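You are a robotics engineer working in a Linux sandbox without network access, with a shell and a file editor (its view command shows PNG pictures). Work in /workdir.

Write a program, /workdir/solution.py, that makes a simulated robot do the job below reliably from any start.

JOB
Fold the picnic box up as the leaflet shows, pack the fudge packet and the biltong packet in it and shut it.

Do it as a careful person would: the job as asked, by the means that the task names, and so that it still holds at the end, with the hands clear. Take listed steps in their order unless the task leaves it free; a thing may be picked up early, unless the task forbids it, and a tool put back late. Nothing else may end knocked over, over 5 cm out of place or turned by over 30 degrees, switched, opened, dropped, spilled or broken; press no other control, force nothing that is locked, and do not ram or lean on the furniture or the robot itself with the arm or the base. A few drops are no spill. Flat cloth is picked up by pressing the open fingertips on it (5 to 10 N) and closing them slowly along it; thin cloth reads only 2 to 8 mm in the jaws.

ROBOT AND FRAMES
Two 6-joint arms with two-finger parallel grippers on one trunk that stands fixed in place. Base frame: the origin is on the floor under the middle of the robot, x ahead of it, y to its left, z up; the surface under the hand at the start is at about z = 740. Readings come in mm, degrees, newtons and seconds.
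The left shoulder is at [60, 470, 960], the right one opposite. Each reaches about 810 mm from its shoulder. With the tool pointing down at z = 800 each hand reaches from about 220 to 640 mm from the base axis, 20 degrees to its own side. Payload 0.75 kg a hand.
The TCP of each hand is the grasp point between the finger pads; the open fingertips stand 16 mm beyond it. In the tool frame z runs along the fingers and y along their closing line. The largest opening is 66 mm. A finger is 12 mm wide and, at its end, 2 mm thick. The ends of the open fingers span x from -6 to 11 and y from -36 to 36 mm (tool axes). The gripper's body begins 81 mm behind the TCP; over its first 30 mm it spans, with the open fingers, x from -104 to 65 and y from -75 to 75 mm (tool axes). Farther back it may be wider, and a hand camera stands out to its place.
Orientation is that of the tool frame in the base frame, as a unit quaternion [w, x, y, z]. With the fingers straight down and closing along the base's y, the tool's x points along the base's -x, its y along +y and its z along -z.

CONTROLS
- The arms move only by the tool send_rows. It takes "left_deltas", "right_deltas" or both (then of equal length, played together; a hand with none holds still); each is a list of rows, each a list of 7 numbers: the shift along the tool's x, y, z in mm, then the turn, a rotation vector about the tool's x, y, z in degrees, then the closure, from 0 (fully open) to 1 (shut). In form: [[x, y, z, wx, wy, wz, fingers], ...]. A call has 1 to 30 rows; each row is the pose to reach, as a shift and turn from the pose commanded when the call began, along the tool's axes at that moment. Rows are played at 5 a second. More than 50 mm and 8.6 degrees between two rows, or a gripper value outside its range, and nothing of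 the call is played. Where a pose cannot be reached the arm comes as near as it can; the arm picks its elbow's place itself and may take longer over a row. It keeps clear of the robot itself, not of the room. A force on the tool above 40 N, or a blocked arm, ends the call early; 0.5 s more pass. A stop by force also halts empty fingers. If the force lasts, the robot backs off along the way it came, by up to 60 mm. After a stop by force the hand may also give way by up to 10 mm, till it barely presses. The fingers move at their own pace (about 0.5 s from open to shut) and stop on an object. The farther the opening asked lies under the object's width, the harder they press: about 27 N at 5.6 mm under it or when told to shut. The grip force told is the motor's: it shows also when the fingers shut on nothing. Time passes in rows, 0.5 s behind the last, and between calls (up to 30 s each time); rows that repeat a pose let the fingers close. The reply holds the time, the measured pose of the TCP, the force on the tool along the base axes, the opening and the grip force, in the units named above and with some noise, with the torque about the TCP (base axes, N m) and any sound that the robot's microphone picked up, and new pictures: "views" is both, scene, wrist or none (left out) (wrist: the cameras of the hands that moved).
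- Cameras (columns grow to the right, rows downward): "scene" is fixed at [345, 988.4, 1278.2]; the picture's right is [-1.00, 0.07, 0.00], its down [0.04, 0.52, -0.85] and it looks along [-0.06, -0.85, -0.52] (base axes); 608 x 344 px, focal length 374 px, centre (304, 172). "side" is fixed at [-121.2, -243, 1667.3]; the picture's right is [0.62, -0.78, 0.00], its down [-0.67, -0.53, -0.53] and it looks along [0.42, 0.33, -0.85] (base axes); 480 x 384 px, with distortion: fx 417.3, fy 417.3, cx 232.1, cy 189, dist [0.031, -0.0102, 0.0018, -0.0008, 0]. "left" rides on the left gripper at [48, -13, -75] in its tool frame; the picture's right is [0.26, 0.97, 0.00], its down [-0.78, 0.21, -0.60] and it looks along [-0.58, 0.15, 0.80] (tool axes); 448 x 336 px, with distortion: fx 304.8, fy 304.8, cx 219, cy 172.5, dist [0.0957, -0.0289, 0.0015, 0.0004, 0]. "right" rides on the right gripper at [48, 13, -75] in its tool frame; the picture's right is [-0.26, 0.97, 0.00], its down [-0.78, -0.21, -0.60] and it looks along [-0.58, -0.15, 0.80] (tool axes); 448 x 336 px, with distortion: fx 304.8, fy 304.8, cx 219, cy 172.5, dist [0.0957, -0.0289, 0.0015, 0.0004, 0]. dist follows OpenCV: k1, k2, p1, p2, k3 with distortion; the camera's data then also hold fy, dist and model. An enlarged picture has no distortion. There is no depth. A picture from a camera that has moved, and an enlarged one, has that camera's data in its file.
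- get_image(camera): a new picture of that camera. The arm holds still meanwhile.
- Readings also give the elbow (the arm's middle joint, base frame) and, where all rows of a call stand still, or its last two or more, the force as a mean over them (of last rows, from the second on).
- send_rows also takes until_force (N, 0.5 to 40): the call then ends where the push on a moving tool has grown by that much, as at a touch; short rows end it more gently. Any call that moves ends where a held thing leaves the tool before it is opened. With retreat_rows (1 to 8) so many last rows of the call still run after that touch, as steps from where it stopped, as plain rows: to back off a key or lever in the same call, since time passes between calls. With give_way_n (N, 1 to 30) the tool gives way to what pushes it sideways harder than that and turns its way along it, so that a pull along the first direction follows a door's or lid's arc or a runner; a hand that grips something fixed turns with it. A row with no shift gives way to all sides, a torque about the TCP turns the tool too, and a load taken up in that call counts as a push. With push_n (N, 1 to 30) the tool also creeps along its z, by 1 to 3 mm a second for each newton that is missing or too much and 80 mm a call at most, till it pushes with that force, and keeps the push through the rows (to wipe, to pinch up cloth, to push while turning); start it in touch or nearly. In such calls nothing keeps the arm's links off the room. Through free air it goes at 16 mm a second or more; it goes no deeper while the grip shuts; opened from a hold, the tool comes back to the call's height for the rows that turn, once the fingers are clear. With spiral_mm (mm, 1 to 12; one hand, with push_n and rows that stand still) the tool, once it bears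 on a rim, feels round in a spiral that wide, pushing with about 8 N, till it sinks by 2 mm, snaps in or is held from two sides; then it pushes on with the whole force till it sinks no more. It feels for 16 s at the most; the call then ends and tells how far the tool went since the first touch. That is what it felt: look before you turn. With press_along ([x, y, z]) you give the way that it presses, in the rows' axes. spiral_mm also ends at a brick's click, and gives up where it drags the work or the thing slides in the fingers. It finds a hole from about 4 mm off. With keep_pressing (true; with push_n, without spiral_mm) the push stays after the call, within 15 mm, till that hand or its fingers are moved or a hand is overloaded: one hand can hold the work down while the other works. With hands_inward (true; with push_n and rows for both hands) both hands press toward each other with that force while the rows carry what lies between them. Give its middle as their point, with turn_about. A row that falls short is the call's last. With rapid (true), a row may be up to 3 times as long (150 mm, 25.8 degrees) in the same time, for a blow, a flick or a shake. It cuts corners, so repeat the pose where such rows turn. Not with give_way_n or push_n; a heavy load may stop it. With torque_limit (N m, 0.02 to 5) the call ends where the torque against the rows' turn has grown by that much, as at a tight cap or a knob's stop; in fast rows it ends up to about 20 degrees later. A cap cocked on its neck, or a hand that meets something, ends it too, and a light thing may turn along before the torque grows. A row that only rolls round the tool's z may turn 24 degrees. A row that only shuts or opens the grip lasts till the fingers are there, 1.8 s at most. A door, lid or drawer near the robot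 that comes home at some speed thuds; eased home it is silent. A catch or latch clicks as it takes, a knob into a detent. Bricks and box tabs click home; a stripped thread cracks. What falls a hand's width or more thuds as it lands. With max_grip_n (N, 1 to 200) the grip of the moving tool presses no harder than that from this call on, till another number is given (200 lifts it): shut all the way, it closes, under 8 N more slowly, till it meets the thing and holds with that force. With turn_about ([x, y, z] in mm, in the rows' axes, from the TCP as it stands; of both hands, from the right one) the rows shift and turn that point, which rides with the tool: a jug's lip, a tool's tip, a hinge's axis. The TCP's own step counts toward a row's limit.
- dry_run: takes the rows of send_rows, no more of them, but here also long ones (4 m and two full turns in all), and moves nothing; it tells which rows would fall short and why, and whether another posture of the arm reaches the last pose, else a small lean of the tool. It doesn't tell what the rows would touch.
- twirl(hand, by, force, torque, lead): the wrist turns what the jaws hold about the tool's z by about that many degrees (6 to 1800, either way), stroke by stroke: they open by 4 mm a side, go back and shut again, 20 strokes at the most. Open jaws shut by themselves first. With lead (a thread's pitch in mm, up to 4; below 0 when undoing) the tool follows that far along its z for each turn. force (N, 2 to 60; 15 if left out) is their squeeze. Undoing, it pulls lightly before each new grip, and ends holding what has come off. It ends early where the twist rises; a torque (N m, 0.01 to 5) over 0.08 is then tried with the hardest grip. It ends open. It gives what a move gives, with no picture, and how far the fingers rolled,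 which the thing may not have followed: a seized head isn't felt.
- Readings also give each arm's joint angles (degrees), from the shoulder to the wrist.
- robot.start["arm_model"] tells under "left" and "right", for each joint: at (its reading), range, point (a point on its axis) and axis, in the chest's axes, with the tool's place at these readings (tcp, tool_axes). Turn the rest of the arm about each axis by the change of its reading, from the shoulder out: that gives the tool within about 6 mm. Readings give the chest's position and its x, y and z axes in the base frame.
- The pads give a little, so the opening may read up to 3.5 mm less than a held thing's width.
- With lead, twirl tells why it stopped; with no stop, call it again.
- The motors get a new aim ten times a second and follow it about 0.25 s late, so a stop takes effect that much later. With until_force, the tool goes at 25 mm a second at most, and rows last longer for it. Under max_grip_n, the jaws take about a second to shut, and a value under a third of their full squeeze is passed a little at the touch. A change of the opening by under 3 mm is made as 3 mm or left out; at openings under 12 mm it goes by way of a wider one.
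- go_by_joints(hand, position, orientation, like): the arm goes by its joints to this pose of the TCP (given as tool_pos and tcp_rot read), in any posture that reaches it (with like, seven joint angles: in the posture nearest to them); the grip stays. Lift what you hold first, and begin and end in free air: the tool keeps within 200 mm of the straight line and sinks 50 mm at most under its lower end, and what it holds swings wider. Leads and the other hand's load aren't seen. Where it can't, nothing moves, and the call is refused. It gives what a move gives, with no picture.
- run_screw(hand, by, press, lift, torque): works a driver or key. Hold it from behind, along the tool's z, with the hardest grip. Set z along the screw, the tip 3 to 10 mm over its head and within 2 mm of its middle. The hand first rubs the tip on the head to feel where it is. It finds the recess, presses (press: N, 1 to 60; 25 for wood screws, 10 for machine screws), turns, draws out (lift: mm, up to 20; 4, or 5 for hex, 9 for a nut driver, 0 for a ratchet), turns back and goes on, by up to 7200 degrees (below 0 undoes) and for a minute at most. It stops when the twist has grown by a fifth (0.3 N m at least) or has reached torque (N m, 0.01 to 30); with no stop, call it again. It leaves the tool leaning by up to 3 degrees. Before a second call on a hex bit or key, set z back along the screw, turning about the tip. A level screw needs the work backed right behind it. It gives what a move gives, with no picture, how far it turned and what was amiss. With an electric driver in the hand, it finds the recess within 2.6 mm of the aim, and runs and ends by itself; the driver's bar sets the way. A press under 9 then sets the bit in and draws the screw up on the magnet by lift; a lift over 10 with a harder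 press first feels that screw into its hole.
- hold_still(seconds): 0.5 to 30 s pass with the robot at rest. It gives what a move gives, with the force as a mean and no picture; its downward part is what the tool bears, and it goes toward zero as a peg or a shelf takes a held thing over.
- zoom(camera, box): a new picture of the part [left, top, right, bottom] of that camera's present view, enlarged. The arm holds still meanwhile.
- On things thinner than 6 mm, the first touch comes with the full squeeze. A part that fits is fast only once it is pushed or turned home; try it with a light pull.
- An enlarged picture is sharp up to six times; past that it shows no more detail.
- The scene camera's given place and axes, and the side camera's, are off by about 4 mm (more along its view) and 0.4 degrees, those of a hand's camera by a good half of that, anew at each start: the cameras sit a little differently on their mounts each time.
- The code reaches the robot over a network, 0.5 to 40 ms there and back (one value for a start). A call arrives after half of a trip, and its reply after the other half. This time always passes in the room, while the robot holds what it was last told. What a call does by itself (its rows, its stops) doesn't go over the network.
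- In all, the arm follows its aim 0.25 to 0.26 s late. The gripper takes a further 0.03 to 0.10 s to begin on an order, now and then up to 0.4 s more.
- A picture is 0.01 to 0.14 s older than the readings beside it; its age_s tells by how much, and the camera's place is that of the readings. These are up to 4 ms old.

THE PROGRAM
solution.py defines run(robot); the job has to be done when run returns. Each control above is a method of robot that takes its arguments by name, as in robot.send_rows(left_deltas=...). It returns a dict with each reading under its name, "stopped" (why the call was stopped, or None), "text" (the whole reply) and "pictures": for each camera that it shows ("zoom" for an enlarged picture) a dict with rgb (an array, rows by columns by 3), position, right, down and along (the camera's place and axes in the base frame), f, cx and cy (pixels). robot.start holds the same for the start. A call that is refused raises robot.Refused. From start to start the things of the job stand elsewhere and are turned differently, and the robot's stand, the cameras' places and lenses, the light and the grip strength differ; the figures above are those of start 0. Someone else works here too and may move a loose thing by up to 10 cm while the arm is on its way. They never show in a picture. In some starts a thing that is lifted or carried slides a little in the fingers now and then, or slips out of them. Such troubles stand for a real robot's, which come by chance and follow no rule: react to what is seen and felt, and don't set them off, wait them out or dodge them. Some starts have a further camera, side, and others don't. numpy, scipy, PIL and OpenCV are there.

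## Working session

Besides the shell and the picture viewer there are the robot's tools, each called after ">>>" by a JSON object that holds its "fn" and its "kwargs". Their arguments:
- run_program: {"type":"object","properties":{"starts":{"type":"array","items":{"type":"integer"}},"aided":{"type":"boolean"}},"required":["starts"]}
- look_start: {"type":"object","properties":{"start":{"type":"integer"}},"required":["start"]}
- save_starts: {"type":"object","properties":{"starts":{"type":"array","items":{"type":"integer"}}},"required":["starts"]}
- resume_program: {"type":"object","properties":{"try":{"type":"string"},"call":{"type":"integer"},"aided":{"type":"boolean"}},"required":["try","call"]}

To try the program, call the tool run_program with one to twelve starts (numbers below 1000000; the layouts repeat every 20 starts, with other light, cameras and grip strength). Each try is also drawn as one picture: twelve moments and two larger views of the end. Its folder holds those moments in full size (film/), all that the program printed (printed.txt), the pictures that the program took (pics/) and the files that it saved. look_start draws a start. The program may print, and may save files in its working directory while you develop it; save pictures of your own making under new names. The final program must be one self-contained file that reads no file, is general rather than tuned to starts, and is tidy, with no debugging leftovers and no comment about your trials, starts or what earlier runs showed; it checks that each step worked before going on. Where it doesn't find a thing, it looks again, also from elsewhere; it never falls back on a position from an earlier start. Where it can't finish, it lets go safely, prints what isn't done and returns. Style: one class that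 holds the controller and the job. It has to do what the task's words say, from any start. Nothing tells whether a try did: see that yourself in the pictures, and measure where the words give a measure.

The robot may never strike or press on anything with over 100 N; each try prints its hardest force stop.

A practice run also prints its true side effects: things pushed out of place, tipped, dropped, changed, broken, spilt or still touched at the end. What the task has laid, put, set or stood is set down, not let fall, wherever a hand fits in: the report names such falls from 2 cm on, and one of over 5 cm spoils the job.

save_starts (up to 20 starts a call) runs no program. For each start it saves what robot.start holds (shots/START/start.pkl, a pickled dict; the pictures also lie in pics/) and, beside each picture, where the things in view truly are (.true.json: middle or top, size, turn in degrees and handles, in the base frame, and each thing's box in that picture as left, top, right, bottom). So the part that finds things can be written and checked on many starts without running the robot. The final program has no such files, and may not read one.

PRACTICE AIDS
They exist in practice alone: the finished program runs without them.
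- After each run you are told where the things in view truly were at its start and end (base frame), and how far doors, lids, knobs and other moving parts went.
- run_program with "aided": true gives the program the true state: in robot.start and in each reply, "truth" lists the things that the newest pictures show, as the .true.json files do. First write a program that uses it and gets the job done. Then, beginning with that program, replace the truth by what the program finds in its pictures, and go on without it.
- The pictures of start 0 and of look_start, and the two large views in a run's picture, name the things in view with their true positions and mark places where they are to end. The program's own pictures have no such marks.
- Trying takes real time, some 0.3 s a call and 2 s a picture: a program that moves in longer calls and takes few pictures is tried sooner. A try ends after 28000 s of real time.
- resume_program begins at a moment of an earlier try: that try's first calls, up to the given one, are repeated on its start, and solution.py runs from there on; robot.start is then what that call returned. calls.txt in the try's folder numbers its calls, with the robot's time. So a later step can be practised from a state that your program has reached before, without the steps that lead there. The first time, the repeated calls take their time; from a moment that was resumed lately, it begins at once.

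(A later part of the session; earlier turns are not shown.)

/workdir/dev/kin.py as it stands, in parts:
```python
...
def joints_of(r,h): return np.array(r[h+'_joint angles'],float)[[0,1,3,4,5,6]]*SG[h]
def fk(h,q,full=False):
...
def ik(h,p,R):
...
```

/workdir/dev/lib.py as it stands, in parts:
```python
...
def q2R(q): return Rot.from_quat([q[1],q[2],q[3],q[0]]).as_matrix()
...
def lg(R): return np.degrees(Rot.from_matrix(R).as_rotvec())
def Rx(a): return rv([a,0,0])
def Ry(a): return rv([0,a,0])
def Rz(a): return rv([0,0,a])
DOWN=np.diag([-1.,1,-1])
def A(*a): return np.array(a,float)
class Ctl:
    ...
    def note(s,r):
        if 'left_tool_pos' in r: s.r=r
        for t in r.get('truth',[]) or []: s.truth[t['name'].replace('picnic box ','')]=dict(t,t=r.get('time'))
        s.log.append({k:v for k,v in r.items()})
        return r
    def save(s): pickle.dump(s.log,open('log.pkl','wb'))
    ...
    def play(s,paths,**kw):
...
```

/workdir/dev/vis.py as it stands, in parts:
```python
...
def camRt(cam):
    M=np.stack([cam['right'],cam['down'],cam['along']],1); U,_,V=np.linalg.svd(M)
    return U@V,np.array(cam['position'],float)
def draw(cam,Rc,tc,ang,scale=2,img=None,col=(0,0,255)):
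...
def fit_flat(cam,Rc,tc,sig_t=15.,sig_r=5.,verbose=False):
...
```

```bash
cd /workdir; cat > dev/t.py <<'E'
for f in ('lib','kin','vis'): exec(open(f'dev/{f}.py').read())
import sys
ims=[]
for run,yaw in (('005_start18',3.4),('005_start4',-5.2),('005_start12',7.8)):
    L=pickle.load(open(f'runs/{run}/log.pkl','rb'))
    tr={t['name']:t for t in L[0]['truth']}; B=A(*tr['picnic box']['centre']); B[2]=740
    d=A(*tr['picnic box lid']['centre'])-A(*tr['picnic box wall top']['centre']); Q=Rz(np.degrees(np.arctan2(-d[0],d[1])))
    print(run)
    for r in L[1:]:
        for h,cam in r.get('pictures',{}).items():
            b=[t for t in r['truth'] if t['name']=='picnic box']
            if b and np.abs(A(*b[0]['centre'])[:2]-B[:2]).max()>0: continue
            Rw,tw=camRt(cam); R0,t0=Q.T@Rw,Q.T@(tw-B)
            R,t,n,rms,C=fit_flat(cam,R0,t0)
            if n<25: continue
            p,Rt=A(*r[h+'_tool_pos']),q2R(r[h+'_tcp_rot'])
            dR=Q@R@Rw.T; pt=B+Q@t+dR@(p+Rt@A(0,0,16)-tw)
            wt=pt-dR@Rt@A(0,0,216)
            print(h,joints_of(r,h).round(),n,round(rms,2),'tip',pt-p-Rt@A(0,0,16),'rot',lg(dR),'rot tool',Rt.T@lg(dR),'sd',np.sqrt(np.diag(C))[:3])
            if run=='005_start18': ims.append(draw(cam,R,t,{},1,draw(cam,R0,t0,{},1,col=(255,0,0))))
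cv2.imwrite('dev/m.png',np.vstack([np.hstack(ims[k:k+4]) for k in (0,len(ims)-4)])[...,::-1])
E
python3 dev/t.py
```

```text
005_start18
left [-19.  13. 127. -49.  48. -83.] 59 0.29 tip [-2.3  6.1 -0.3] rot [ 0.2 -0.9 -4.8] rot tool [-1.7 -1.2  4.4] sd [4.3 5.7 3.4]
left [ -45.   20.  108.  -19.   47. -113.] 36 0.41 tip [8.3 6.5 3.6] rot [ 0.6 -0.4 -4.4] rot tool [-0.9 -0.9  4.3] sd [6.8 8.  7.4]
left [-36.  32.  91. -46.  67.  82.] 40 0.28 tip [-6.9  7.6 -6.7] rot [ 1.2 -2.2 -4.1] rot tool [0.5 3.  3.7] sd [8.8 8.1 7.5]
left [-50.  33.  80. -14.  56. -49.] 56 0.18 tip [ 4.6  1.5 -3.5] rot [ 3.4 -1.6 -4.3] rot tool [-3.4 -0.7  4.5] sd [3.9 7.8 2. ]
left [ -30.   23.  108.  -41.   54. -100.] 47 0.23 tip [3.9 7.6 0.5] rot [ 0.4 -0.7 -4.2] rot tool [-1.2 -1.5  3.8] sd [ 6.4  7.7 10.7]
left [ -28.   15.  116.  -42.   56. -175.] 67 0.18 tip [-6.9  6.4 -7.9] rot [ 1.4 -1.2 -4.8] rot tool [ 2.3 -1.6  4.3] sd [9.9 6.9 8.9]
left [ -28.   15.  116.  -42.   55. -175.] 67 0.22 tip [-7.5  5.9 -7.3] rot [ 1.4 -1.4 -4.8] rot tool [ 2.4 -1.4  4.3] sd [9.8 6.6 8.1]
left [ -29.    5.  127.  -48.   39. -173.] 73 0.27 tip [-7.9  2.9 -8.7] rot [ 1.9 -1.4 -4.9] rot tool [ 1.7 -1.5  4.9] sd [7.6 5.7 9.1]
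left [ -29.    5.  127.  -48.   39. -175.] 71 0.21 tip [-7.1  2.8 -8.7] rot [ 1.9 -1.1 -5. ] rot tool [ 1.8 -1.7  4.9] sd [7.4 5.7 9.2]
left [-10.  44.  91. -64.  67.   7.] 61 0.26 tip [-5.4 -1.7 -1.5] rot [ 1.5  0.6 -4.9] rot tool [-3.6  3.1  2.1] sd [6.6 1.2 1.4]
left [ -21.   -1.  133.  -58.   44. -162.] 49 0.4 tip [-0.4  2.8 -2. ] rot [-0.5 -0.6 -2.8] rot tool [-0.6 -1.4  2.5] sd [12.3 13.9 13.2]
left [ -18.   26.  110.  -63.   50. -171.] 84 0.17 tip [-11.4   3.2  -4.3] rot [ 1.7 -1.9 -4.8] rot tool [ 2.4 -1.3  4.6] sd [5.9 4.7 2.4]
left [ -18.   26.  110.  -63.   50. -176.] 85 0.15 tip [-12.    2.8  -5. ] rot [ 1.6 -1.8 -4.6] rot tool [ 2.4 -1.1  4.5] sd [5.6 4.3 1.9]
left [ -18.   26.  110.  -64.   49. -175.] 85 0.23 tip [-11.5   3.2  -4. ] rot [ 1.7 -1.9 -4.7] rot tool [ 2.5 -1.1  4.7] sd [5.7 4.4 1.9]
right [ 46.  36.  84.  28.  65. -71.] 146 0.27 tip [-1.  -0.7 -1. ] rot [-1.1  0.1  2.3] rot tool [-1.1  1.6 -1.7] sd [1.5 2.5 1.1]
right [  44.   42.   70.   25.   79. -175.] 55 0.17 tip [-0.3 -4.1 -0.1] rot [-1.1 -0.2  1.8] rot tool [-1.4 -1.  -1.2] sd [2.2 5.  4.7]
right [  45.   43.   69.   24.   79. -175.] 56 0.2 tip [-0.  -3.6  0.7] rot [-1.3 -0.4  1.9] rot tool [-1.7 -1.  -1.3] sd [2.3 5.4 4.8]
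right [  45.   45.   65.   23.   80. -175.] 60 0.18 tip [-0.1 -3.1  0.6] rot [-1.4 -0.3  2.1] rot tool [-1.8 -1.2 -1.4] sd [2.4 6.  5. ]
right [  41.   45.   70.   33.   78. -175.] 62 0.11 tip [-1.6 -4.  -0.9] rot [-0.8 -0.   1.8] rot tool [-1.2 -1.1 -1.1] sd [2.2 5.3 5.6]
right [ 42.  47.  72.  30.  75. -99.] 112 0.25 tip [-2.2  0.  -1.1] rot [-1.1  0.4  2.2] rot tool [-1.9  1.  -1.3] sd [2.2 0.5 4.6]
right [ 45.  40.  86.   5.  54. -81.] 41 0.32 tip [ 0.3  0.3 -0.7] rot [-2.   0.6  2.3] rot tool [-1.7  1.4 -2.2] sd [2.3 1.3 1.2]
right [  55.   40.   78.   11.   64. -156.] 35 0.25 tip [ 1.  -4.  -1.1] rot [-1.3  0.1  1.6] rot tool [-1.3 -0.8 -1.4] sd [ 3.3  6.3 11.2]
right [  54.   37.   83.   14.   59. -175.] 40 0.3 tip [ 0.8 -4.2 -1.8] rot [-1.2  0.1  1.6] rot tool [-0.8 -1.2 -1.4] sd [ 4.   6.4 10.5]
right [  54.   38.   81.   14.   63. -175.] 42 0.23 tip [ 0.9 -3.8 -1.9] rot [-1.5  0.1  2. ] rot tool [-1.2 -1.5 -1.7] sd [ 4.3  6.4 10.4]
right [  53.   38.   79.   12.   41. -172.] 49 0.28 tip [ 1.1 -2.3 -2. ] rot [-1.6 -0.4  1.5] rot tool [-1.  -1.1 -1.7] sd [3.8 7.3 2.5]
right [55. 44. 72.  5. 40.  1.] 69 0.22 tip [-1.5 -2.4 -0.1] rot [-1.9 -0.8  1.6] rot tool [ 1.1  1.2 -2.1] sd [10.5  8.   8.6]
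right [ 56.  52.  57.  13.  68. -24.] 36 0.37 tip [-1.  -1.8 -0.6] rot [-1.5 -0.6  1.5] rot tool [ 0.8  1.6 -1.4] sd [8.2 2.5 7.4]
right [ 62.  36. 100.  -7.  18.  32.] 71 0.17 tip [ 1.5  3.1 -1.6] rot [-1.8 -0.5  1.5] rot tool [ 1.   0.9 -2. ] sd [5.3 5.1 4.8]
005_start4
left [ -9.  12. 129. -46.  52. -76.] 56 0.34 tip [1.1 3.9 0.6] rot [ 2.7 -0.   2.9] rot tool [ 2.1 -1.9 -2.7] sd [8.  8.2 7.5]
left [ -40.   15.  117.  -21.   44. -105.] 47 0.23 tip [ 1.7 -3.4  2.3] rot [-0.2 -0.9  3.3] rot tool [ 1.8  0.1 -3. ] sd [9.6 6.  6.5]
left [-30.  28.  99. -45.  67.  88.] 45 0.07 tip [ 5.3  0.1 -3. ] rot [1.7 0.1 2.5] rot tool [-1.4  0.6 -2.6] sd [10.2  7.9 11.7]
left [-46.  26.  92. -16.  52. -43.] 61 0.18 tip [ 3.2 -0.6  0.9] rot [-1.7 -0.7  2.9] rot tool [ 1.9 -1.3 -2.6] sd [ 5.7 11.6  7.8]
left [-24.  20. 113. -40.  55. -94.] 52 0.27 tip [4.6 1.  0.5] rot [1.3 0.2 3.8] rot tool [ 1.7 -0.2 -3.6] sd [6.9 7.3 9.8]
left [ -20.   11.  122.  -40.   58. -174.] 64 0.43 tip [ 2.8 -1.4  4.2] rot [ 2.7 -0.9  2.7] rot tool [ 2.1  2.3 -2.4] sd [2.4 2.8 5.5]
left [ -20.   11.  122.  -41.   58. -174.] 62 0.37 tip [ 2.  -0.8  2.8] rot [ 2.4 -0.8  2.9] rot tool [ 1.7  2.3 -2.5] sd [2.5 2.7 5.3]
left [ -20.    0.  132.  -45.   43. -174.] 66 0.38 tip [-0.6  3.9  0.6] rot [ 0.7 -0.4  3.8] rot tool [ 0.6  2.4 -3. ] sd [5.1 4.1 6.9]
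left [ -20.    0.  132.  -45.   43. -174.] 65 0.32 tip [-1.3  4.4  0. ] rot [ 0.6 -0.5  3.9] rot tool [ 0.5  2.5 -3. ] sd [5.  4.1 7.1]
left [ -2.  42.  98. -61.  67.  10.] 53 0.39 tip [-3.8  6.7 -3.1] rot [1.6 1.1 2.8] rot tool [-0.3 -2.  -2.7] sd [6.3 6.3 3.9]
left [ -12.   -4.  137.  -54.   48. -163.] 77 0.31 tip [0.1 2.9 4.1] rot [ 2.1 -0.   3.3] rot tool [ 1.9  2.4 -2.4] sd [1.8 1.2 3.4]
left [ -10.   23.  116.  -61.   51. -169.] 86 0.3 tip [-2.4  5.6 -2.3] rot [1.9 0.9 3.4] rot tool [ 1.   2.4 -3.1] sd [2.7 3.1 1.2]
left [ -10.   23.  117.  -62.   51. -175.] 89 0.33 tip [-2.9  7.1 -2.1] rot [1.8 0.9 3.6] rot tool [ 0.7  2.6 -3.2] sd [2.3 2.9 1.4]
left [ -10.   24.  117.  -62.   50. -175.] 88 0.27 tip [-3.3  6.9 -1.7] rot [2.  0.9 3.7] rot tool [ 0.7  2.7 -3.3] sd [2.3 3.  1.5]
right [ 50.  44.  69.  28.  70. -64.] 119 0.37 tip [0.3 0.7 0.3] rot [-0.7 -2.3  1.7] rot tool [ 1.4  1.7 -2. ] sd [3.  2.2 1.6]
right [  48.   51.   53.   25.   85. -175.] 39 0.43 tip [ 3.   1.6 -0.2] rot [-0.2 -0.1  0.5] rot tool [-0.3 -0.2 -0.4] sd [5.1 3.8 5.3]
right [  49.   52.   50.   24.   86. -175.] 37 0.38 tip [ 3.3  1.3 -0.3] rot [-0.1 -0.1  0.4] rot tool [-0.1 -0.1 -0.3] sd [6.  4.1 5.8]
right [  50.   56.   45.   23.   88. -175.] 33 0.4 tip [4.  1.1 0.5] rot [0.1 0.1 0. ] rot tool [ 0.1 -0.1 -0. ] sd [5.7 4.9 5.1]
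right [  39.   54.   60.   49.   81. -175.] 38 0.64 tip [-8.   2.9 -3.9] rot [-3.2 -3.1  0.1] rot tool [-4.   1.9  0.2] sd [ 7.9  9.3 12. ]
right [ 40.  55.  63.  46.  79. -99.] 55 0.38 tip [-2.9  4.8 -5.9] rot [-0.8 -2.   1.6] rot tool [-0.1  2.2 -1.6] sd [5.4 0.8 4.1]
005_start12
left [-31.  28.  99. -45.  67.  88.] 56 0.22 tip [-4.1  6.7 -5.2] rot [ 3.3  0.5 -0.1] rot tool [ 0.3  3.  -1.6] sd [7.5 5.  6.4]
left [-47.  26.  92. -16.  52. -44.] 65 0.31 tip [-0.3  4.8  1.9] rot [ 1.8 -0.3  0.2] rot tool [-1.8 -0.5 -0.2] sd [2.4 6.7 1.6]
left [ -20.   11.  122.  -41.   58. -174.] 54 0.29 tip [-0.   2.1 -1.3] rot [ 3.2  1.3 -0.6] rot tool [ 3.1 -1.2 -0.9] sd [3.4 3.9 6.5]
left [ -20.   11.  122.  -41.   58. -174.] 53 0.28 tip [-1.   2.9 -1.7] rot [ 3.   1.2 -0.4] rot tool [ 2.9 -1.1 -1. ] sd [3.4 3.8 6.6]
left [ -20.    1.  132.  -46.   43. -174.] 68 0.28 tip [-3.9  3.4 -1.2] rot [ 2.1  0.9 -0.1] rot tool [ 2.1 -0.5 -0.3] sd [7.9 6.4 7.8]
left [ -20.    1.  132.  -46.   43. -174.] 67 0.14 tip [-3.8  3.2 -1.4] rot [ 2.   1.  -0.1] rot tool [ 2.1 -0.6 -0.4] sd [7.8 6.3 7.8]
left [ -2.  42.  97. -61.  67.   9.] 52 0.24 tip [-11.2  -0.7   1.6] rot [ 0.8  2.9 -1.7] rot tool [-2.1  2.4 -1.5] sd [7.2 7.9 2.9]
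left [ -12.   -4.  137.  -55.   48. -163.] 71 0.24 tip [-6.  -0.6 -3.6] rot [ 2.1  1.3 -0.2] rot tool [ 2.3 -0.9 -0.5] sd [6.1 4.3 8.7]
left [ -10.   24.  116.  -61.   51. -169.] 100 0.35 tip [-10.8   1.5   0.7] rot [2.4 1.7 0.1] rot tool [ 2.7 -0.  -1.2] sd [5.7 4.  1.6]
left [ -10.   24.  117.  -62.   50. -174.] 109 0.3 tip [-9.8  0.7  1.2] rot [ 2.5  1.8 -0.2] rot tool [ 2.9  0.  -1.1] sd [4.5 3.9 1.3]
left [ -10.   24.  117.  -63.   50. -174.] 108 0.34 tip [-9.8  2.2  0.2] rot [ 2.5  1.8 -0.5] rot tool [ 3.  -0.1 -0.8] sd [4.4 4.  1.5]
right [ 49.  43.  70.  27.  69. -64.] 98 0.28 tip [ 2.  -1.7 -0.3] rot [1.  1.2 5.3] rot tool [-2.7  0.1 -4.7] sd [1.9 3.1 1.4]
right [  48.   51.   54.   24.   85. -172.] 55 0.2 tip [-2.7 -7.5  3.2] rot [1.3 1.2 5.2] rot tool [ 0.5 -2.1 -5. ] sd [2.5 5.1 3.5]
right [  49.   52.   52.   23.   86. -172.] 56 0.19 tip [-2.6 -7.5  3.1] rot [1.4 1.  5.2] rot tool [ 0.6 -1.9 -5.1] sd [2.6 5.1 3.4]
right [  49.   55.   46.   23.   88. -172.] 54 0.25 tip [-2.3 -8.3  2.9] rot [1.5 1.4 5.1] rot tool [ 0.9 -2.  -5. ] sd [2.6 6.4 3.9]
```

View /workdir/dev/m.png

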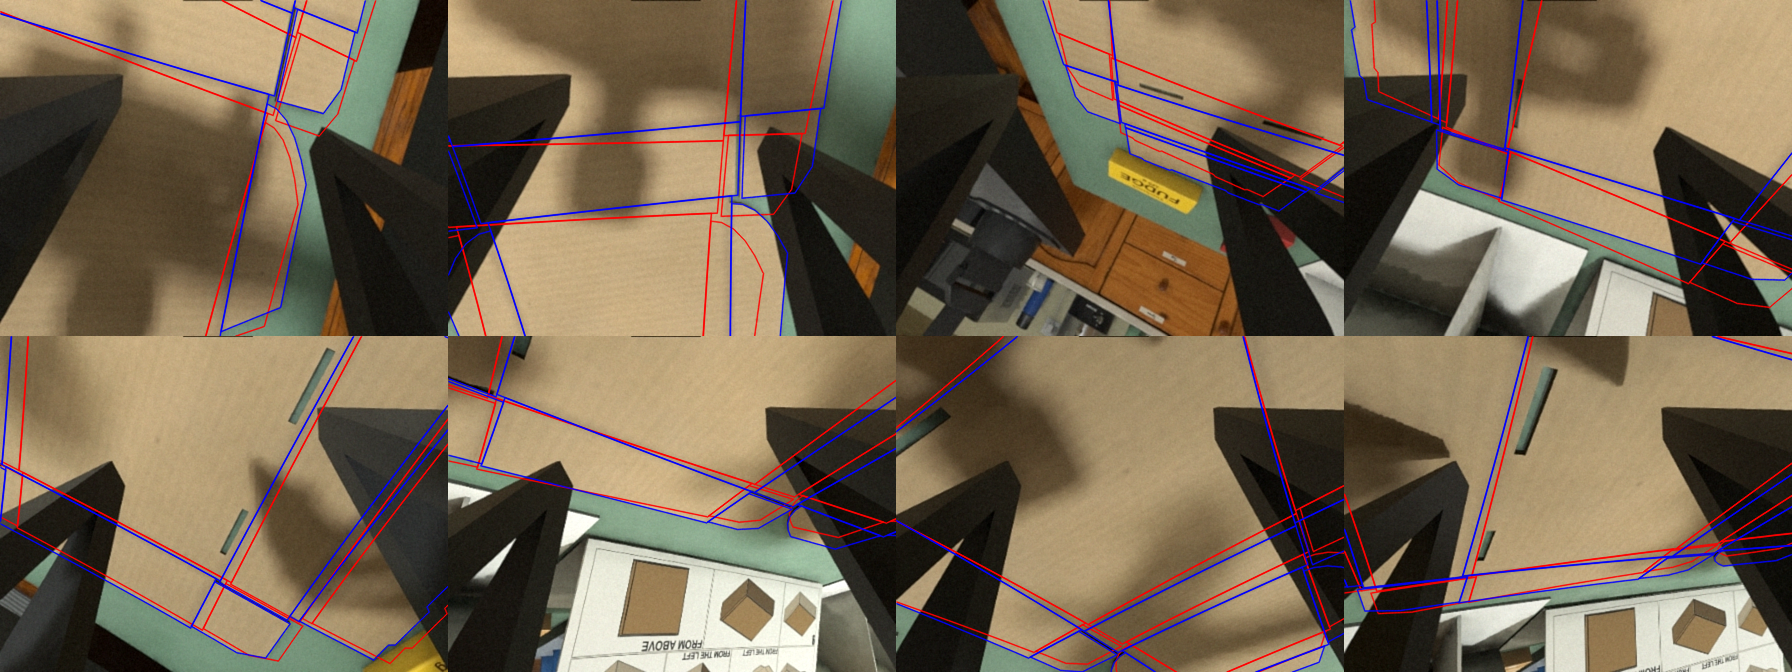

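```bash
cd /workdir; cat >> dev/kin.py <<'E'
LIM=np.array([[-175,175],[-104,70],[2,178],[-175,175],[-105,126],[-175,175]],float)
def qcmd(c,h): return ik(h,*c.cmd[h])
def jpath(c,h,qs,g=None,mm=35,deg=7):
    q0=qcmd(c,h); out=[]; g=c.g[h] if g is None else g
    for q1 in qs:
        n=1
        while True:
            P=[fk(h,q0+(q1-q0)*i/n) for i in range(n+1)]
            if all(np.linalg.norm(a[0]-b[0])<=mm and np.linalg.norm(lg(a[1].T@b[1]))<=deg for a,b in zip(P,P[1:])): break
            n+=1
        out+=[(p,R,g) for p,R in P[1:]]; q0=q1
    return out
E
cat > dev/e4.py <<'E'
def run(robot):
    c=Ctl(robot)
    b=c.truth['picnic box']; B=A(*b['centre']); B[2]=740
    q={'left':ik('left',A(340,200,840),Rx(-25)@DOWN),'right':ik('right',A(340,0,840),Rx(35)@DOWN)}
    c.play({h:jpath(c,h,[q[h]]) for h in H})
    st=A(1,-1,1,1,1,1)
    for d in list(np.arange(.25,2.1,.25))+list(np.arange(1.75,-2.1,-.25))+[0,2,4,0,-3,0]:
        c.play({h:[(*fk(h,q[h]+d*st),0)] for h in H}); c.log[-1]['tag']='hys'
    for k in range(4):
        c.note(robot.hold_still(seconds=2)); c.log[-1].update(tag='hys',cmd=dict(c.cmd))
    rng=np.random.default_rng(1)
    c.play({'right':jpath(c,'right',[ik('right',A(330,-300,1000),DOWN)])})
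    for h,sg in (('left',1),('right',-1)):
        if h=='right': c.play({'left':jpath(c,'left',[ik('left',A(330,400,1000),DOWN)])})
        for yaw in (-90,0,90):
          k=0
          while k<7:
            p=A(rng.uniform(280,380),B[1]+rng.uniform(-100,200) if h=='left' else B[1]+rng.uniform(-170,0),rng.uniform(860,960))
            R=Rx(-sg*rng.uniform(0,40))@Ry(rng.uniform(0,30))@Rz(yaw+rng.uniform(-20,20))@DOWN
            qq=ik(h,p,R)
            if qq is None or (np.abs(qq[[3,5]])>160).any() or qq[4]<15 or qq[2]<25 or qq[1]>65: continue
            cp=p+R@A(48,0,-75); al=R@A(-.58,-.15*-sg,.8); hit=cp+al*(740-cp[2])/al[2]-B
            if abs(hit[0])>110 or not -190<hit[1]<300: continue
            k+=1
            P=jpath(c,h,[qq],g=0); c.play({h:P+[P[-1]]*2},views='wrist')
    c.save()
E
cat dev/lib.py dev/kin.py dev/e4.py > solution.py
```

```text
(no output)
```

>>> {"fn": "run_program", "kwargs": {"starts": [18,12], "aided": true}}

```text
start 18: the program crashed; ended at 23 s after 29 calls; force stops 0; side effects: none; picture: runs/006_start18/film.png
truly, at the start (base frame, mm): picnic box middle [363.0, 75.0, 741.0], turned 3.0 degrees; fudge packet middle [327.0, -161.0, 751.0], turned 175.0 degrees; picnic box inside top [363.0, 77.0, 743.0], turned 3.0 degrees; biltong packet middle [460.0, -203.0, 751.0], turned 93.0 degrees; picnic box inner wall middle [373.0, -102.0, 741.0], turned to -0.0 degrees (shut 90.0, open 0.0); picnic box back wall middle [356.0, 193.0, 741.0], turned to -0.0 degrees (shut 90.0, open 0.0); picnic box left side middle [250.0, 68.0, 741.0], turned to 0.0 degrees (shut 90.0, open 0.0); picnic box wall top middle [372.0, -73.0, 741.0], turned to -0.0 degrees (shut 90.0, open 0.0); picnic box left back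 ear middle [243.0, 186.0, 741.0], turned to 0.0 degrees (shut 90.0, open 0.0); picnic box right side middle [476.0, 82.0, 741.0], turned to 0.0 degrees (shut 90.0, open 0.0); picnic box front wall middle [370.0, -43.0, 741.0], turned to -0.0 degrees (shut 90.0, open 0.0); picnic box right back ear middle [469.0, 199.0, 741.0], turned to 0.0 degrees (shut 90.0, open 0.0); picnic box left front ear middle [257.0, -49.0, 741.0], turned to -0.0 degrees (shut 90.0, open 0.0); soap mould leaflet middle [626.0, -126.0, 873.0], turned 90.0 degrees; picnic box right front ear middle [483.0, -36.0, 741.0], turned to -0.0 degrees (shut 90.0, open 0.0); picnic box lid middle [349.0, 306.0, 741.0], turned to 0.0 degrees (shut 90.0, open 0.0)
truly, at the end (base frame, mm): picnic box middle [363.0, 75.0, 741.0], turned 3.0 degrees; fudge packet middle [327.0, -161.0, 751.0], turned 175.0 degrees; picnic box inside top [363.0, 77.0, 743.0], turned 3.0 degrees; biltong packet middle [460.0, -203.0, 751.0], turned 93.0 degrees; picnic box back wall middle [356.0, 193.0, 741.0], turned to -0.0 degrees (shut 90.0, open 0.0); picnic box left front ear middle [257.0, -49.0, 741.0], turned to -0.0 degrees (shut 90.0, open 0.0); picnic box lid middle [349.0, 306.0, 741.0], turned to 0.0 degrees (shut 90.0, open 0.0); picnic box left side middle [250.0, 68.0, 741.0], turned to 0.0 degrees (shut 90.0, open 0.0); picnic box left back ear middle [243.0, 186.0, 741.0], turned to 0.0 degrees (shut 90.0, open 0.0); picnic box left lid wing middle [246.0, 303.0, 741.0], turned to 0.0 degrees (shut 90.0, open 0.0); picnic box front wall middle [370.0, -43.0, 741.0], turned to -0.0 degrees (shut 90.0, open 0.0); picnic box wall top middle [372.0, -73.0, 741.0], turned to -0.0 degrees (shut 90.0, open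 0.0); picnic box inner wall middle [373.0, -102.0, 741.0], turned to -0.0 degrees (shut 90.0, open 0.0); picnic box right lid wing middle [452.0, 315.0, 741.0], turned to 0.0 degrees (shut 90.0, open 0.0); picnic box right back ear middle [469.0, 199.0, 741.0], turned to 0.0 degrees (shut 90.0, open 0.0); picnic box lid flap middle [343.0, 414.0, 741.0], turned to 0.0 degrees (shut 90.0, open 0.0)
truly, parts that move: picnic box inner wall turns from 90 (shut) to 0 (open) degrees: -0 at the start, -0 to -0 on the way, -0 at the end; picnic box back wall turns from 90 (shut) to 0 (open) degrees: -0 at the start, -0 to -0 on the way, -0 at the end; picnic box left side turns from 90 (shut) to 0 (open) degrees: 0 at the start, 0 to 0 on the way, 0 at the end; picnic box wall top turns from 90 (shut) to 0 (open) degrees: -0 at the start, -0 to -0 on the way, -0 at the end; picnic box left back ear turns from 90 (shut) to 0 (open) degrees: 0 at the start, 0 to 0 on the way, 0 at the end; picnic box right side turns from 90 (shut) to 0 (open) degrees: 0 at the start, 0 to 0 on the way, 0 at the end; picnic box front wall turns from 90 (shut) to 0 (open) degrees: -0 at the start, -0 to -0 on the way, -0 at the end; picnic box right back ear turns from 90 (shut) to 0 (open) degrees: 0 at the start, 0 to 0 on the way, 0 at the end
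Traceback (most recent call last):
  File "solution.py", line 124, in run
    c.play({h:[(*fk(h,q[h]+d*st),0)] for h in H}); c.log[-1]['tag']='hys'
    ~~~~~~^^^^^^^^^^^^^^^^^^^^^^^^^^^^^^^^^^^^^^^
  File "solution.py", line 42, in play
    r=s.note(s.robot.send_rows(**args,**kw))
             ~~~~~~~~~~~~~~~~~^^^^^^^^^^^^^
Refused: row 1 steps farther than a row can; nothing moved

start 12: the program crashed; ended at 23 s after 29 calls; force stops 0; side effects: none; picture: runs/006_start12/film.png
truly, at the start (base frame, mm): picnic box middle [375.0, 124.0, 741.0], turned 8.0 degrees; fudge packet middle [304.0, -193.0, 751.0], turned -94.0 degrees; picnic box inside top [375.0, 126.0, 743.0], turned 8.0 degrees; biltong packet middle [424.0, -258.0, 751.0], turned 177.0 degrees; picnic box left side middle [263.0, 109.0, 741.0], turned to 0.0 degrees (shut 90.0, open 0.0); picnic box front wall middle [391.0, 7.0, 741.0], turned to -0.0 degrees (shut 90.0, open 0.0); picnic box left front ear middle [279.0, -7.0, 741.0], turned to -0.0 degrees (shut 90.0, open 0.0); picnic box wall top middle [395.0, -22.0, 741.0], turned to -0.0 degrees (shut 90.0, open 0.0); picnic box inner wall middle [399.0, -52.0, 741.0], turned to -0.0 degrees (shut 90.0, open 0.0); picnic box right side middle [487.0, 140.0, 741.0], turned to 0.0 degrees (shut 90.0, open 0.0); picnic box back wall middle [359.0, 242.0, 741.0], turned to -0.0 degrees (shut 90.0, open 0.0); picnic box right front ear middle [503.0, 23.0, 741.0], turned to -0.0 degrees (shut 90.0, open 0.0); picnic box left back ear middle [247.0, 225.0, 741.0], turned to 0.0 degrees (shut 90.0, open 0.0); picnic box right back ear middle [471.0, 256.0, 741.0], turned to 0.0 degrees (shut 90.0, open 0.0); picnic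 box lid middle [344.0, 354.0, 741.0], turned to 0.0 degrees (shut 90.0, open 0.0); soap mould leaflet middle [676.0, -126.0, 873.0], turned 90.0 degrees
truly, at the end (base frame, mm): picnic box middle [375.0, 124.0, 741.0], turned 8.0 degrees; fudge packet middle [304.0, -193.0, 751.0], turned -94.0 degrees; picnic box inside top [375.0, 126.0, 743.0], turned 8.0 degrees; biltong packet middle [424.0, -258.0, 751.0], turned 177.0 degrees; picnic box back wall middle [359.0, 242.0, 741.0], turned to -0.0 degrees (shut 90.0, open 0.0); picnic box left front ear middle [279.0, -7.0, 741.0], turned to -0.0 degrees (shut 90.0, open 0.0); picnic box left back ear middle [247.0, 225.0, 741.0], turned to 0.0 degrees (shut 90.0, open 0.0); picnic box front wall middle [391.0, 7.0, 741.0], turned to -0.0 degrees (shut 90.0, open 0.0); picnic box wall top middle [395.0, -22.0, 741.0], turned to -0.0 degrees (shut 90.0, open 0.0); picnic box lid middle [344.0, 354.0, 741.0], turned to 0.0 degrees (shut 90.0, open 0.0); picnic box left side middle [263.0, 109.0, 741.0], turned to 0.0 degrees (shut 90.0, open 0.0); picnic box inner wall middle [399.0, -52.0, 741.0], turned to -0.0 degrees (shut 90.0, open 0.0); picnic box left lid wing middle [242.0, 343.0, 741.0], turned to 0.0 degrees (shut 90.0, open 0.0); picnic box right back ear middle [471.0, 256.0, 741.0], turned to 0.0 degrees (shut 90.0, open 0.0); picnic box right lid wing middle [445.0, 371.0, 741.0], turned to 0.0 degrees (shut 90.0, open 0.0); picnic box right side middle [487.0, 140.0, 741.0], turned to 0.0 degrees (shut 90.0, open 0.0)
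truly, parts that move: picnic box left side turns from 90 (shut) to 0 (open) degrees: 0 at the start, 0 to 0 on the way, 0 at the end; picnic box front wall turns from 90 (shut) to 0 (open) degrees: -0 at the start, -0 to -0 on the way, -0 at the end; picnic box left front ear turns from 90 (shut) to 0 (open) degrees: -0 at the start, -0 to -0 on the way, -0 at the end; picnic box wall top turns from 90 (shut) to 0 (open) degrees: -0 at the start, -0 to -0 on the way, -0 at the end; picnic box inner wall turns from 90 (shut) to 0 (open) degrees: -0 at the start, -0 to -0 on the way, -0 at the end; picnic box right side turns from 90 (shut) to 0 (open) degrees: 0 at the start, 0 to 0 on the way, 0 at the end; picnic box back wall turns from 90 (shut) to 0 (open) degrees: -0 at the start, -0 to -0 on the way, -0 at the end; picnic box right front ear turns from 90 (shut) to 0 (open) degrees: -0 at the start, -0 to -0 on the way, -0 at the end
Traceback (most recent call last):
  File "solution.py", line 124, in run
    c.play({h:[(*fk(h,q[h]+d*st),0)] for h in H}); c.log[-1]['tag']='hys'
    ~~~~~~^^^^^^^^^^^^^^^^^^^^^^^^^^^^^^^^^^^^^^^
  File "solution.py", line 42, in play
    r=s.note(s.robot.send_rows(**args,**kw))
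             ~~~~~~~~~~~~~~~~~^^^^^^^^^^^^^
Refused: row 1 steps farther than a row can; nothing moved
```

```bash
cd /workdir; cat > dev/t.py <<'E'
for f in ('lib','kin','vis'): exec(open(f'dev/{f}.py').read())
np.set_printoptions(precision=2)
L=pickle.load(open(f'runs/006_start18/log.pkl','rb'))
for r in L:
    if r.get('tag')=='hys':
        print(r['time'],*[np.r_[ik(h,*r['cmd'][h])[0],ik(h,*r['cmd'][h])-ik(h,A(*r[h+'_tool_pos']),q2R(r[h+'_tcp_rot']))] for h in H])
E
python3 dev/t.py
```

```text
Traceback (most recent call last):
  File "/workdir/dev/t.py", line 3, in <module>
    L=pickle.load(open(f'runs/006_start18/log.pkl','rb'))
                  ~~~~^^^^^^^^^^^^^^^^^^^^^^^^^^^^^^^^^^
FileNotFoundError: [Errno 2] No such file or directory: 'runs/006_start18/log.pkl'
```

```bash
cd /workdir; sed -i 's/c.play({h:\[(\*fk(h,q\[h\]+d\*st),0)\] for h in H})/c.play({h:jpath(c,h,[q[h]+d*st]) for h in H})/; s/^def run(robot):/def main(c,robot):/; /^    c=Ctl(robot)/d' dev/e4.py
cat > dev/tail.py <<'E'
def run(robot):
    import traceback, contextlib
    c=Ctl(robot)
    with open('out.txt','w') as f, contextlib.redirect_stdout(f):
        try: main(c,robot)
        except Exception: traceback.print_exc(file=f)
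        finally: c.save()
E
cat > dev/mk <<'E'
#!/bin/bash
cd /workdir; cat dev/lib.py dev/kin.py dev/vis.py "$@" dev/tail.py > solution.py; python3 -m py_compile solution.py; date
E
chmod +x dev/mk; dev/mk dev/e4.py
```

```text
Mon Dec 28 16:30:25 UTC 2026
```

>>> {"fn": "run_program", "kwargs": {"starts": [18,12], "aided": true}}

```text
start 18: the program ran to its end; ended at 132 s after 79 calls; force stops 0; side effects: none; picture: runs/007_start18/film.png
truly, at the start (base frame, mm): picnic box middle [363.0, 75.0, 741.0], turned 3.0 degrees; fudge packet middle [327.0, -161.0, 751.0], turned 175.0 degrees; picnic box inside top [363.0, 77.0, 743.0], turned 3.0 degrees; biltong packet middle [460.0, -203.0, 751.0], turned 93.0 degrees; picnic box inner wall middle [373.0, -102.0, 741.0], turned to -0.0 degrees (shut 90.0, open 0.0); picnic box back wall middle [356.0, 193.0, 741.0], turned to -0.0 degrees (shut 90.0, open 0.0); picnic box left side middle [250.0, 68.0, 741.0], turned to 0.0 degrees (shut 90.0, open 0.0); picnic box wall top middle [372.0, -73.0, 741.0], turned to -0.0 degrees (shut 90.0, open 0.0); picnic box left back ear middle [243.0, 186.0, 741.0], turned to 0.0 degrees (shut 90.0, open 0.0); picnic box right side middle [476.0, 82.0, 741.0], turned to 0.0 degrees (shut 90.0, open 0.0); picnic box front wall middle [370.0, -43.0, 741.0], turned to -0.0 degrees (shut 90.0, open 0.0); picnic box right back ear middle [469.0, 199.0, 741.0], turned to 0.0 degrees (shut 90.0, open 0.0); picnic box left front ear middle [257.0, -49.0, 741.0], turned to -0.0 degrees (shut 90.0, open 0.0); soap mould leaflet middle [626.0, -126.0, 873.0], turned 90.0 degrees; picnic box right front ear middle [483.0, -36.0, 741.0], turned to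 -0.0 degrees (shut 90.0, open 0.0); picnic box lid middle [349.0, 306.0, 741.0], turned to 0.0 degrees (shut 90.0, open 0.0)
truly, at the end (base frame, mm): picnic box middle [363.0, 75.0, 741.0], turned 3.0 degrees; fudge packet middle [327.0, -161.0, 751.0], turned 175.0 degrees; picnic box inside top [363.0, 77.0, 743.0], turned 3.0 degrees; biltong packet middle [460.0, -203.0, 751.0], turned 93.0 degrees; picnic box left front ear middle [257.0, -49.0, 741.0], turned to -0.0 degrees (shut 90.0, open 0.0); picnic box front wall middle [370.0, -43.0, 741.0], turned to -0.0 degrees (shut 90.0, open 0.0); picnic box wall top middle [372.0, -73.0, 741.0], turned to -0.0 degrees (shut 90.0, open 0.0); picnic box inner wall middle [373.0, -102.0, 741.0], turned to -0.0 degrees (shut 90.0, open 0.0); picnic box left side middle [250.0, 68.0, 741.0], turned to 0.0 degrees (shut 90.0, open 0.0); picnic box right front ear middle [483.0, -36.0, 741.0], turned to -0.0 degrees (shut 90.0, open 0.0); picnic box lid flap middle [343.0, 414.0, 741.0], turned to 0.0 degrees (shut 90.0, open 0.0); picnic box right side middle [476.0, 82.0, 741.0], turned to 0.0 degrees (shut 90.0, open 0.0); picnic box lid middle [349.0, 306.0, 741.0], turned to 0.0 degrees (shut 90.0, open 0.0); picnic box left back ear middle [243.0, 186.0, 741.0], turned to 0.0 degrees (shut 90.0, open 0.0); picnic box left lid wing middle [246.0, 303.0, 741.0], turned to 0.0 degrees (shut 90.0, open 0.0); picnic box back wall middle [356.0, 193.0, 741.0], turned to -0.0 degrees (shut 90.0, open 0.0)
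truly, parts that move: picnic box inner wall turns from 90 (shut) to 0 (open) degrees: -0 at the start, -0 to -0 on the way, -0 at the end; picnic box back wall turns from 90 (shut) to 0 (open) degrees: -0 at the start, -0 to -0 on the way, -0 at the end; picnic box left side turns from 90 (shut) to 0 (open) degrees: 0 at the start, 0 to 0 on the way, 0 at the end; picnic box wall top turns from 90 (shut) to 0 (open) degrees: -0 at the start, -0 to -0 on the way, -0 at the end; picnic box left back ear turns from 90 (shut) to 0 (open) degrees: 0 at the start, 0 to 0 on the way, 0 at the end; picnic box right side turns from 90 (shut) to 0 (open) degrees: 0 at the start, 0 to 0 on the way, 0 at the end; picnic box front wall turns from 90 (shut) to 0 (open) degrees: -0 at the start, -0 to -0 on the way, -0 at the end; picnic box right back ear turns from 90 (shut) to 0 (open) degrees: 0 at the start, 0 to 0 on the way, 0 at the end

start 12: the program ran to its end; ended at 128 s after 79 calls; force stops 0; side effects: none; picture: runs/007_start12/film.png
truly, at the start (base frame, mm): picnic box middle [375.0, 124.0, 741.0], turned 8.0 degrees; fudge packet middle [304.0, -193.0, 751.0], turned -94.0 degrees; picnic box inside top [375.0, 126.0, 743.0], turned 8.0 degrees; biltong packet middle [424.0, -258.0, 751.0], turned 177.0 degrees; picnic box left side middle [263.0, 109.0, 741.0], turned to 0.0 degrees (shut 90.0, open 0.0); picnic box front wall middle [391.0, 7.0, 741.0], turned to -0.0 degrees (shut 90.0, open 0.0); picnic box left front ear middle [279.0, -7.0, 741.0], turned to -0.0 degrees (shut 90.0, open 0.0); picnic box wall top middle [395.0, -22.0, 741.0], turned to -0.0 degrees (shut 90.0, open 0.0); picnic box inner wall middle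 [399.0, -52.0, 741.0], turned to -0.0 degrees (shut 90.0, open 0.0); picnic box right side middle [487.0, 140.0, 741.0], turned to 0.0 degrees (shut 90.0, open 0.0); picnic box back wall middle [359.0, 242.0, 741.0], turned to -0.0 degrees (shut 90.0, open 0.0); picnic box right front ear middle [503.0, 23.0, 741.0], turned to -0.0 degrees (shut 90.0, open 0.0); picnic box left back ear middle [247.0, 225.0, 741.0], turned to 0.0 degrees (shut 90.0, open 0.0); picnic box right back ear middle [471.0, 256.0, 741.0], turned to 0.0 degrees (shut 90.0, open 0.0); picnic box lid middle [344.0, 354.0, 741.0], turned to 0.0 degrees (shut 90.0, open 0.0); soap mould leaflet middle [676.0, -126.0, 873.0], turned 90.0 degrees
truly, at the end (base frame, mm): picnic box middle [375.0, 124.0, 741.0], turned 8.0 degrees; fudge packet middle [304.0, -193.0, 751.0], turned -94.0 degrees; picnic box inside top [375.0, 126.0, 743.0], turned 8.0 degrees; biltong packet middle [424.0, -258.0, 751.0], turned 177.0 degrees; picnic box front wall middle [391.0, 7.0, 741.0], turned to -0.0 degrees (shut 90.0, open 0.0); picnic box wall top middle [395.0, -22.0, 741.0], turned to -0.0 degrees (shut 90.0, open 0.0); picnic box left front ear middle [279.0, -7.0, 741.0], turned to -0.0 degrees (shut 90.0, open 0.0); picnic box inner wall middle [399.0, -52.0, 741.0], turned to -0.0 degrees (shut 90.0, open 0.0); picnic box left side middle [263.0, 109.0, 741.0], turned to 0.0 degrees (shut 90.0, open 0.0); picnic box right front ear middle [503.0, 23.0, 741.0], turned to -0.0 degrees (shut 90.0, open 0.0); picnic box lid middle [344.0, 354.0, 741.0], turned to 0.0 degrees (shut 90.0, open 0.0); picnic box lid flap middle [329.0, 461.0, 741.0], turned to 0.0 degrees (shut 90.0, open 0.0); picnic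 box right side middle [487.0, 140.0, 741.0], turned to 0.0 degrees (shut 90.0, open 0.0); picnic box left lid wing middle [242.0, 343.0, 741.0], turned to 0.0 degrees (shut 90.0, open 0.0); picnic box right lid wing middle [445.0, 371.0, 741.0], turned to 0.0 degrees (shut 90.0, open 0.0); picnic box back wall middle [359.0, 242.0, 741.0], turned to -0.0 degrees (shut 90.0, open 0.0)
truly, parts that move: picnic box left side turns from 90 (shut) to 0 (open) degrees: 0 at the start, 0 to 0 on the way, 0 at the end; picnic box front wall turns from 90 (shut) to 0 (open) degrees: -0 at the start, -0 to -0 on the way, -0 at the end; picnic box left front ear turns from 90 (shut) to 0 (open) degrees: -0 at the start, -0 to -0 on the way, -0 at the end; picnic box wall top turns from 90 (shut) to 0 (open) degrees: -0 at the start, -0 to -0 on the way, -0 at the end; picnic box inner wall turns from 90 (shut) to 0 (open) degrees: -0 at the start, -0 to -0 on the way, -0 at the end; picnic box right side turns from 90 (shut) to 0 (open) degrees: 0 at the start, 0 to 0 on the way, 0 at the end; picnic box back wall turns from 90 (shut) to 0 (open) degrees: -0 at the start, -0 to -0 on the way, -0 at the end; picnic box right front ear turns from 90 (shut) to 0 (open) degrees: -0 at the start, -0 to -0 on the way, -0 at the end
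```

```bash
cd /workdir; cat runs/007*/out.txt; sed -i 's/006_/007_/' dev/t.py; python3 dev/t.py
```

```text
3.3 [-33.27   0.6   -0.95   0.49   0.64   0.06   0.12] [52.01  0.28  0.05  0.44  0.58  0.09 -0.73]
4.2 [-33.02   0.65  -0.63   0.3    0.59   0.11  -0.1 ] [52.26  0.2  -0.17  0.31  1.18  0.28 -0.55]
4.9 [-32.77   0.35  -0.57   0.36   0.94   0.06  -0.28] [52.51  0.38 -0.44  0.62  1.26 -0.19 -0.57]
5.7 [-32.52   0.37  -0.51   0.31   0.61  -0.16  -0.27] [52.76  0.4  -0.7   0.21  0.54  0.19 -0.1 ]
6.4 [-32.27   0.33  -0.52   0.35   0.85  -0.02  -0.15] [53.01  0.57 -0.86  0.29  0.37 -0.01  0.4 ]
7.2 [-32.02   0.28  -0.48   0.1    1.09   0.1   -0.45] [53.26  0.53 -1.19  0.7   0.63 -0.2   0.21]
7.9 [-31.77   0.51  -0.71   0.37   0.39  -0.45  -0.1 ] [53.51  0.42 -1.11  0.6   0.9  -0.13 -0.2 ]
8.7 [-31.52   0.39  -0.68   0.46   0.71  -0.19  -0.13] [53.76  0.18 -1.09  0.46  1.19  0.23 -0.42]
9.4 [-31.77   0.16  -0.32   0.16   0.4   -0.28  -0.46] [53.51 -0.04 -0.85  0.23  0.85 -0.17 -0.5 ]
10.2 [-32.02  -0.12  -0.1   -0.12   1.15  -0.24  -1.02] [53.26 -0.29 -0.56 -0.09  0.7  -0.23 -0.65]
10.9 [-32.27  -0.32   0.11  -0.31   1.06  -0.2   -1.17] [53.01 -0.42 -0.34 -0.06  0.91 -0.11 -0.95]
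11.7 [-32.52  -0.1    0.39  -0.33   0.75  -0.16  -0.57] [52.76 -0.41 -0.06 -0.25  0.67  0.02 -0.87]
12.4 [-32.77  -0.39   0.45  -0.32   0.67  -0.31  -0.77] [52.51 -0.4   0.16 -0.12  1.18 -0.25 -1.16]
13.1 [-33.02  -0.24   0.5   -0.62   0.77   0.02  -1.08] [52.26 -0.33  0.23  0.03  1.08 -0.5  -1.26]
13.9 [-33.27  -0.36   0.52  -0.47   0.76  -0.21  -1.01] [52.01 -0.27  0.32 -0.06  0.98 -0.57 -1.01]
14.8 [-33.52  -0.46   0.38  -0.3    0.67  -0.39  -1.13] [51.76 -0.17  0.11  0.11  0.98 -0.68 -1.18]
15.6 [-33.77  -0.14   0.46  -0.51   0.69   0.21  -1.01] [51.51 -0.39  0.25 -0.05  1.09 -0.1  -1.33]
16.3 [-34.02  -0.19   0.45  -0.5    0.62   0.01  -0.87] [51.26 -0.2   0.31 -0.31  0.56 -0.25 -0.36]
17.2 [-34.27  -0.28   0.61  -0.37   0.3   -0.33  -0.58] [51.01 -0.3   0.29 -0.29  0.55 -0.18 -0.56]
17.9 [-34.52  -0.46   0.42  -0.37   0.65  -0.4   -0.86] [50.76 -0.26  0.38 -0.39  0.37 -0.25 -0.52]
18.6 [-34.77  -0.2    0.47  -0.26   0.39  -0.35  -0.76] [50.51 -0.18  0.21 -0.3   0.06 -0.38 -0.11]
19.4 [-35.02  -0.36   0.4   -0.14   0.28  -0.59  -0.55] [50.26 -0.27  0.28 -0.59 -0.2  -0.09 -0.12]
20.1 [-35.27  -0.05   0.49  -0.41   0.33   0.05  -0.49] [50.01 -0.24  0.34 -0.69 -0.39  0.01  0.22]
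20.9 [-35.52   0.05   0.44  -0.34   0.25  -0.16  -0.06] [49.76 -0.11  0.29 -0.23  0.6  -0.4  -0.16]
21.8 [-33.52   0.55  -0.72   0.37   0.44   0.23   0.31] [51.76  0.17 -0.83 -0.32  0.06  0.36  0.57]
22.7 [-31.52   0.31  -0.91   0.06   1.37   0.56  -0.79] [53.76  0.07 -1.16  0.2   0.48  0.27  0.11]
23.4 [-29.52   0.4   -0.66  -0.15   1.22   0.66  -0.56] [55.76  0.26 -1.42  0.86  0.96  0.03 -0.25]
24.4 [-33.52  -0.47   0.94  -1.41   1.13   0.19  -1.51] [51.76  0.34  0.42 -0.55 -0.09 -0.43  0.19]
25.3 [-36.52  -0.34   0.98  -1.07   0.34  -0.1   -0.92] [48.76  0.02  0.2  -0.33  0.24 -0.41 -0.36]
26.3 [-33.52   0.12  -0.52   0.07   0.75  -0.05  -0.09] [51.76  0.33 -1.36  0.77  0.39 -0.14  0.33]
28.8 [-33.52   0.1   -0.46  -0.02   0.78  -0.02  -0.15] [51.76  0.29 -1.28  0.63  0.31 -0.11  0.14]
31.3 [-33.52   0.08  -0.42  -0.06   0.78  -0.03  -0.16] [51.76  0.28 -1.21  0.57  0.33 -0.11  0.11]
33.9 [-33.52   0.13  -0.36  -0.1    0.76  -0.03  -0.1 ] [51.76  0.27 -1.16  0.52  0.33 -0.11  0.1 ]
36.4 [-33.52   0.11  -0.34  -0.11   0.75  -0.05  -0.1 ] [51.76  0.29 -1.14  0.5   0.32 -0.12  0.12]
```

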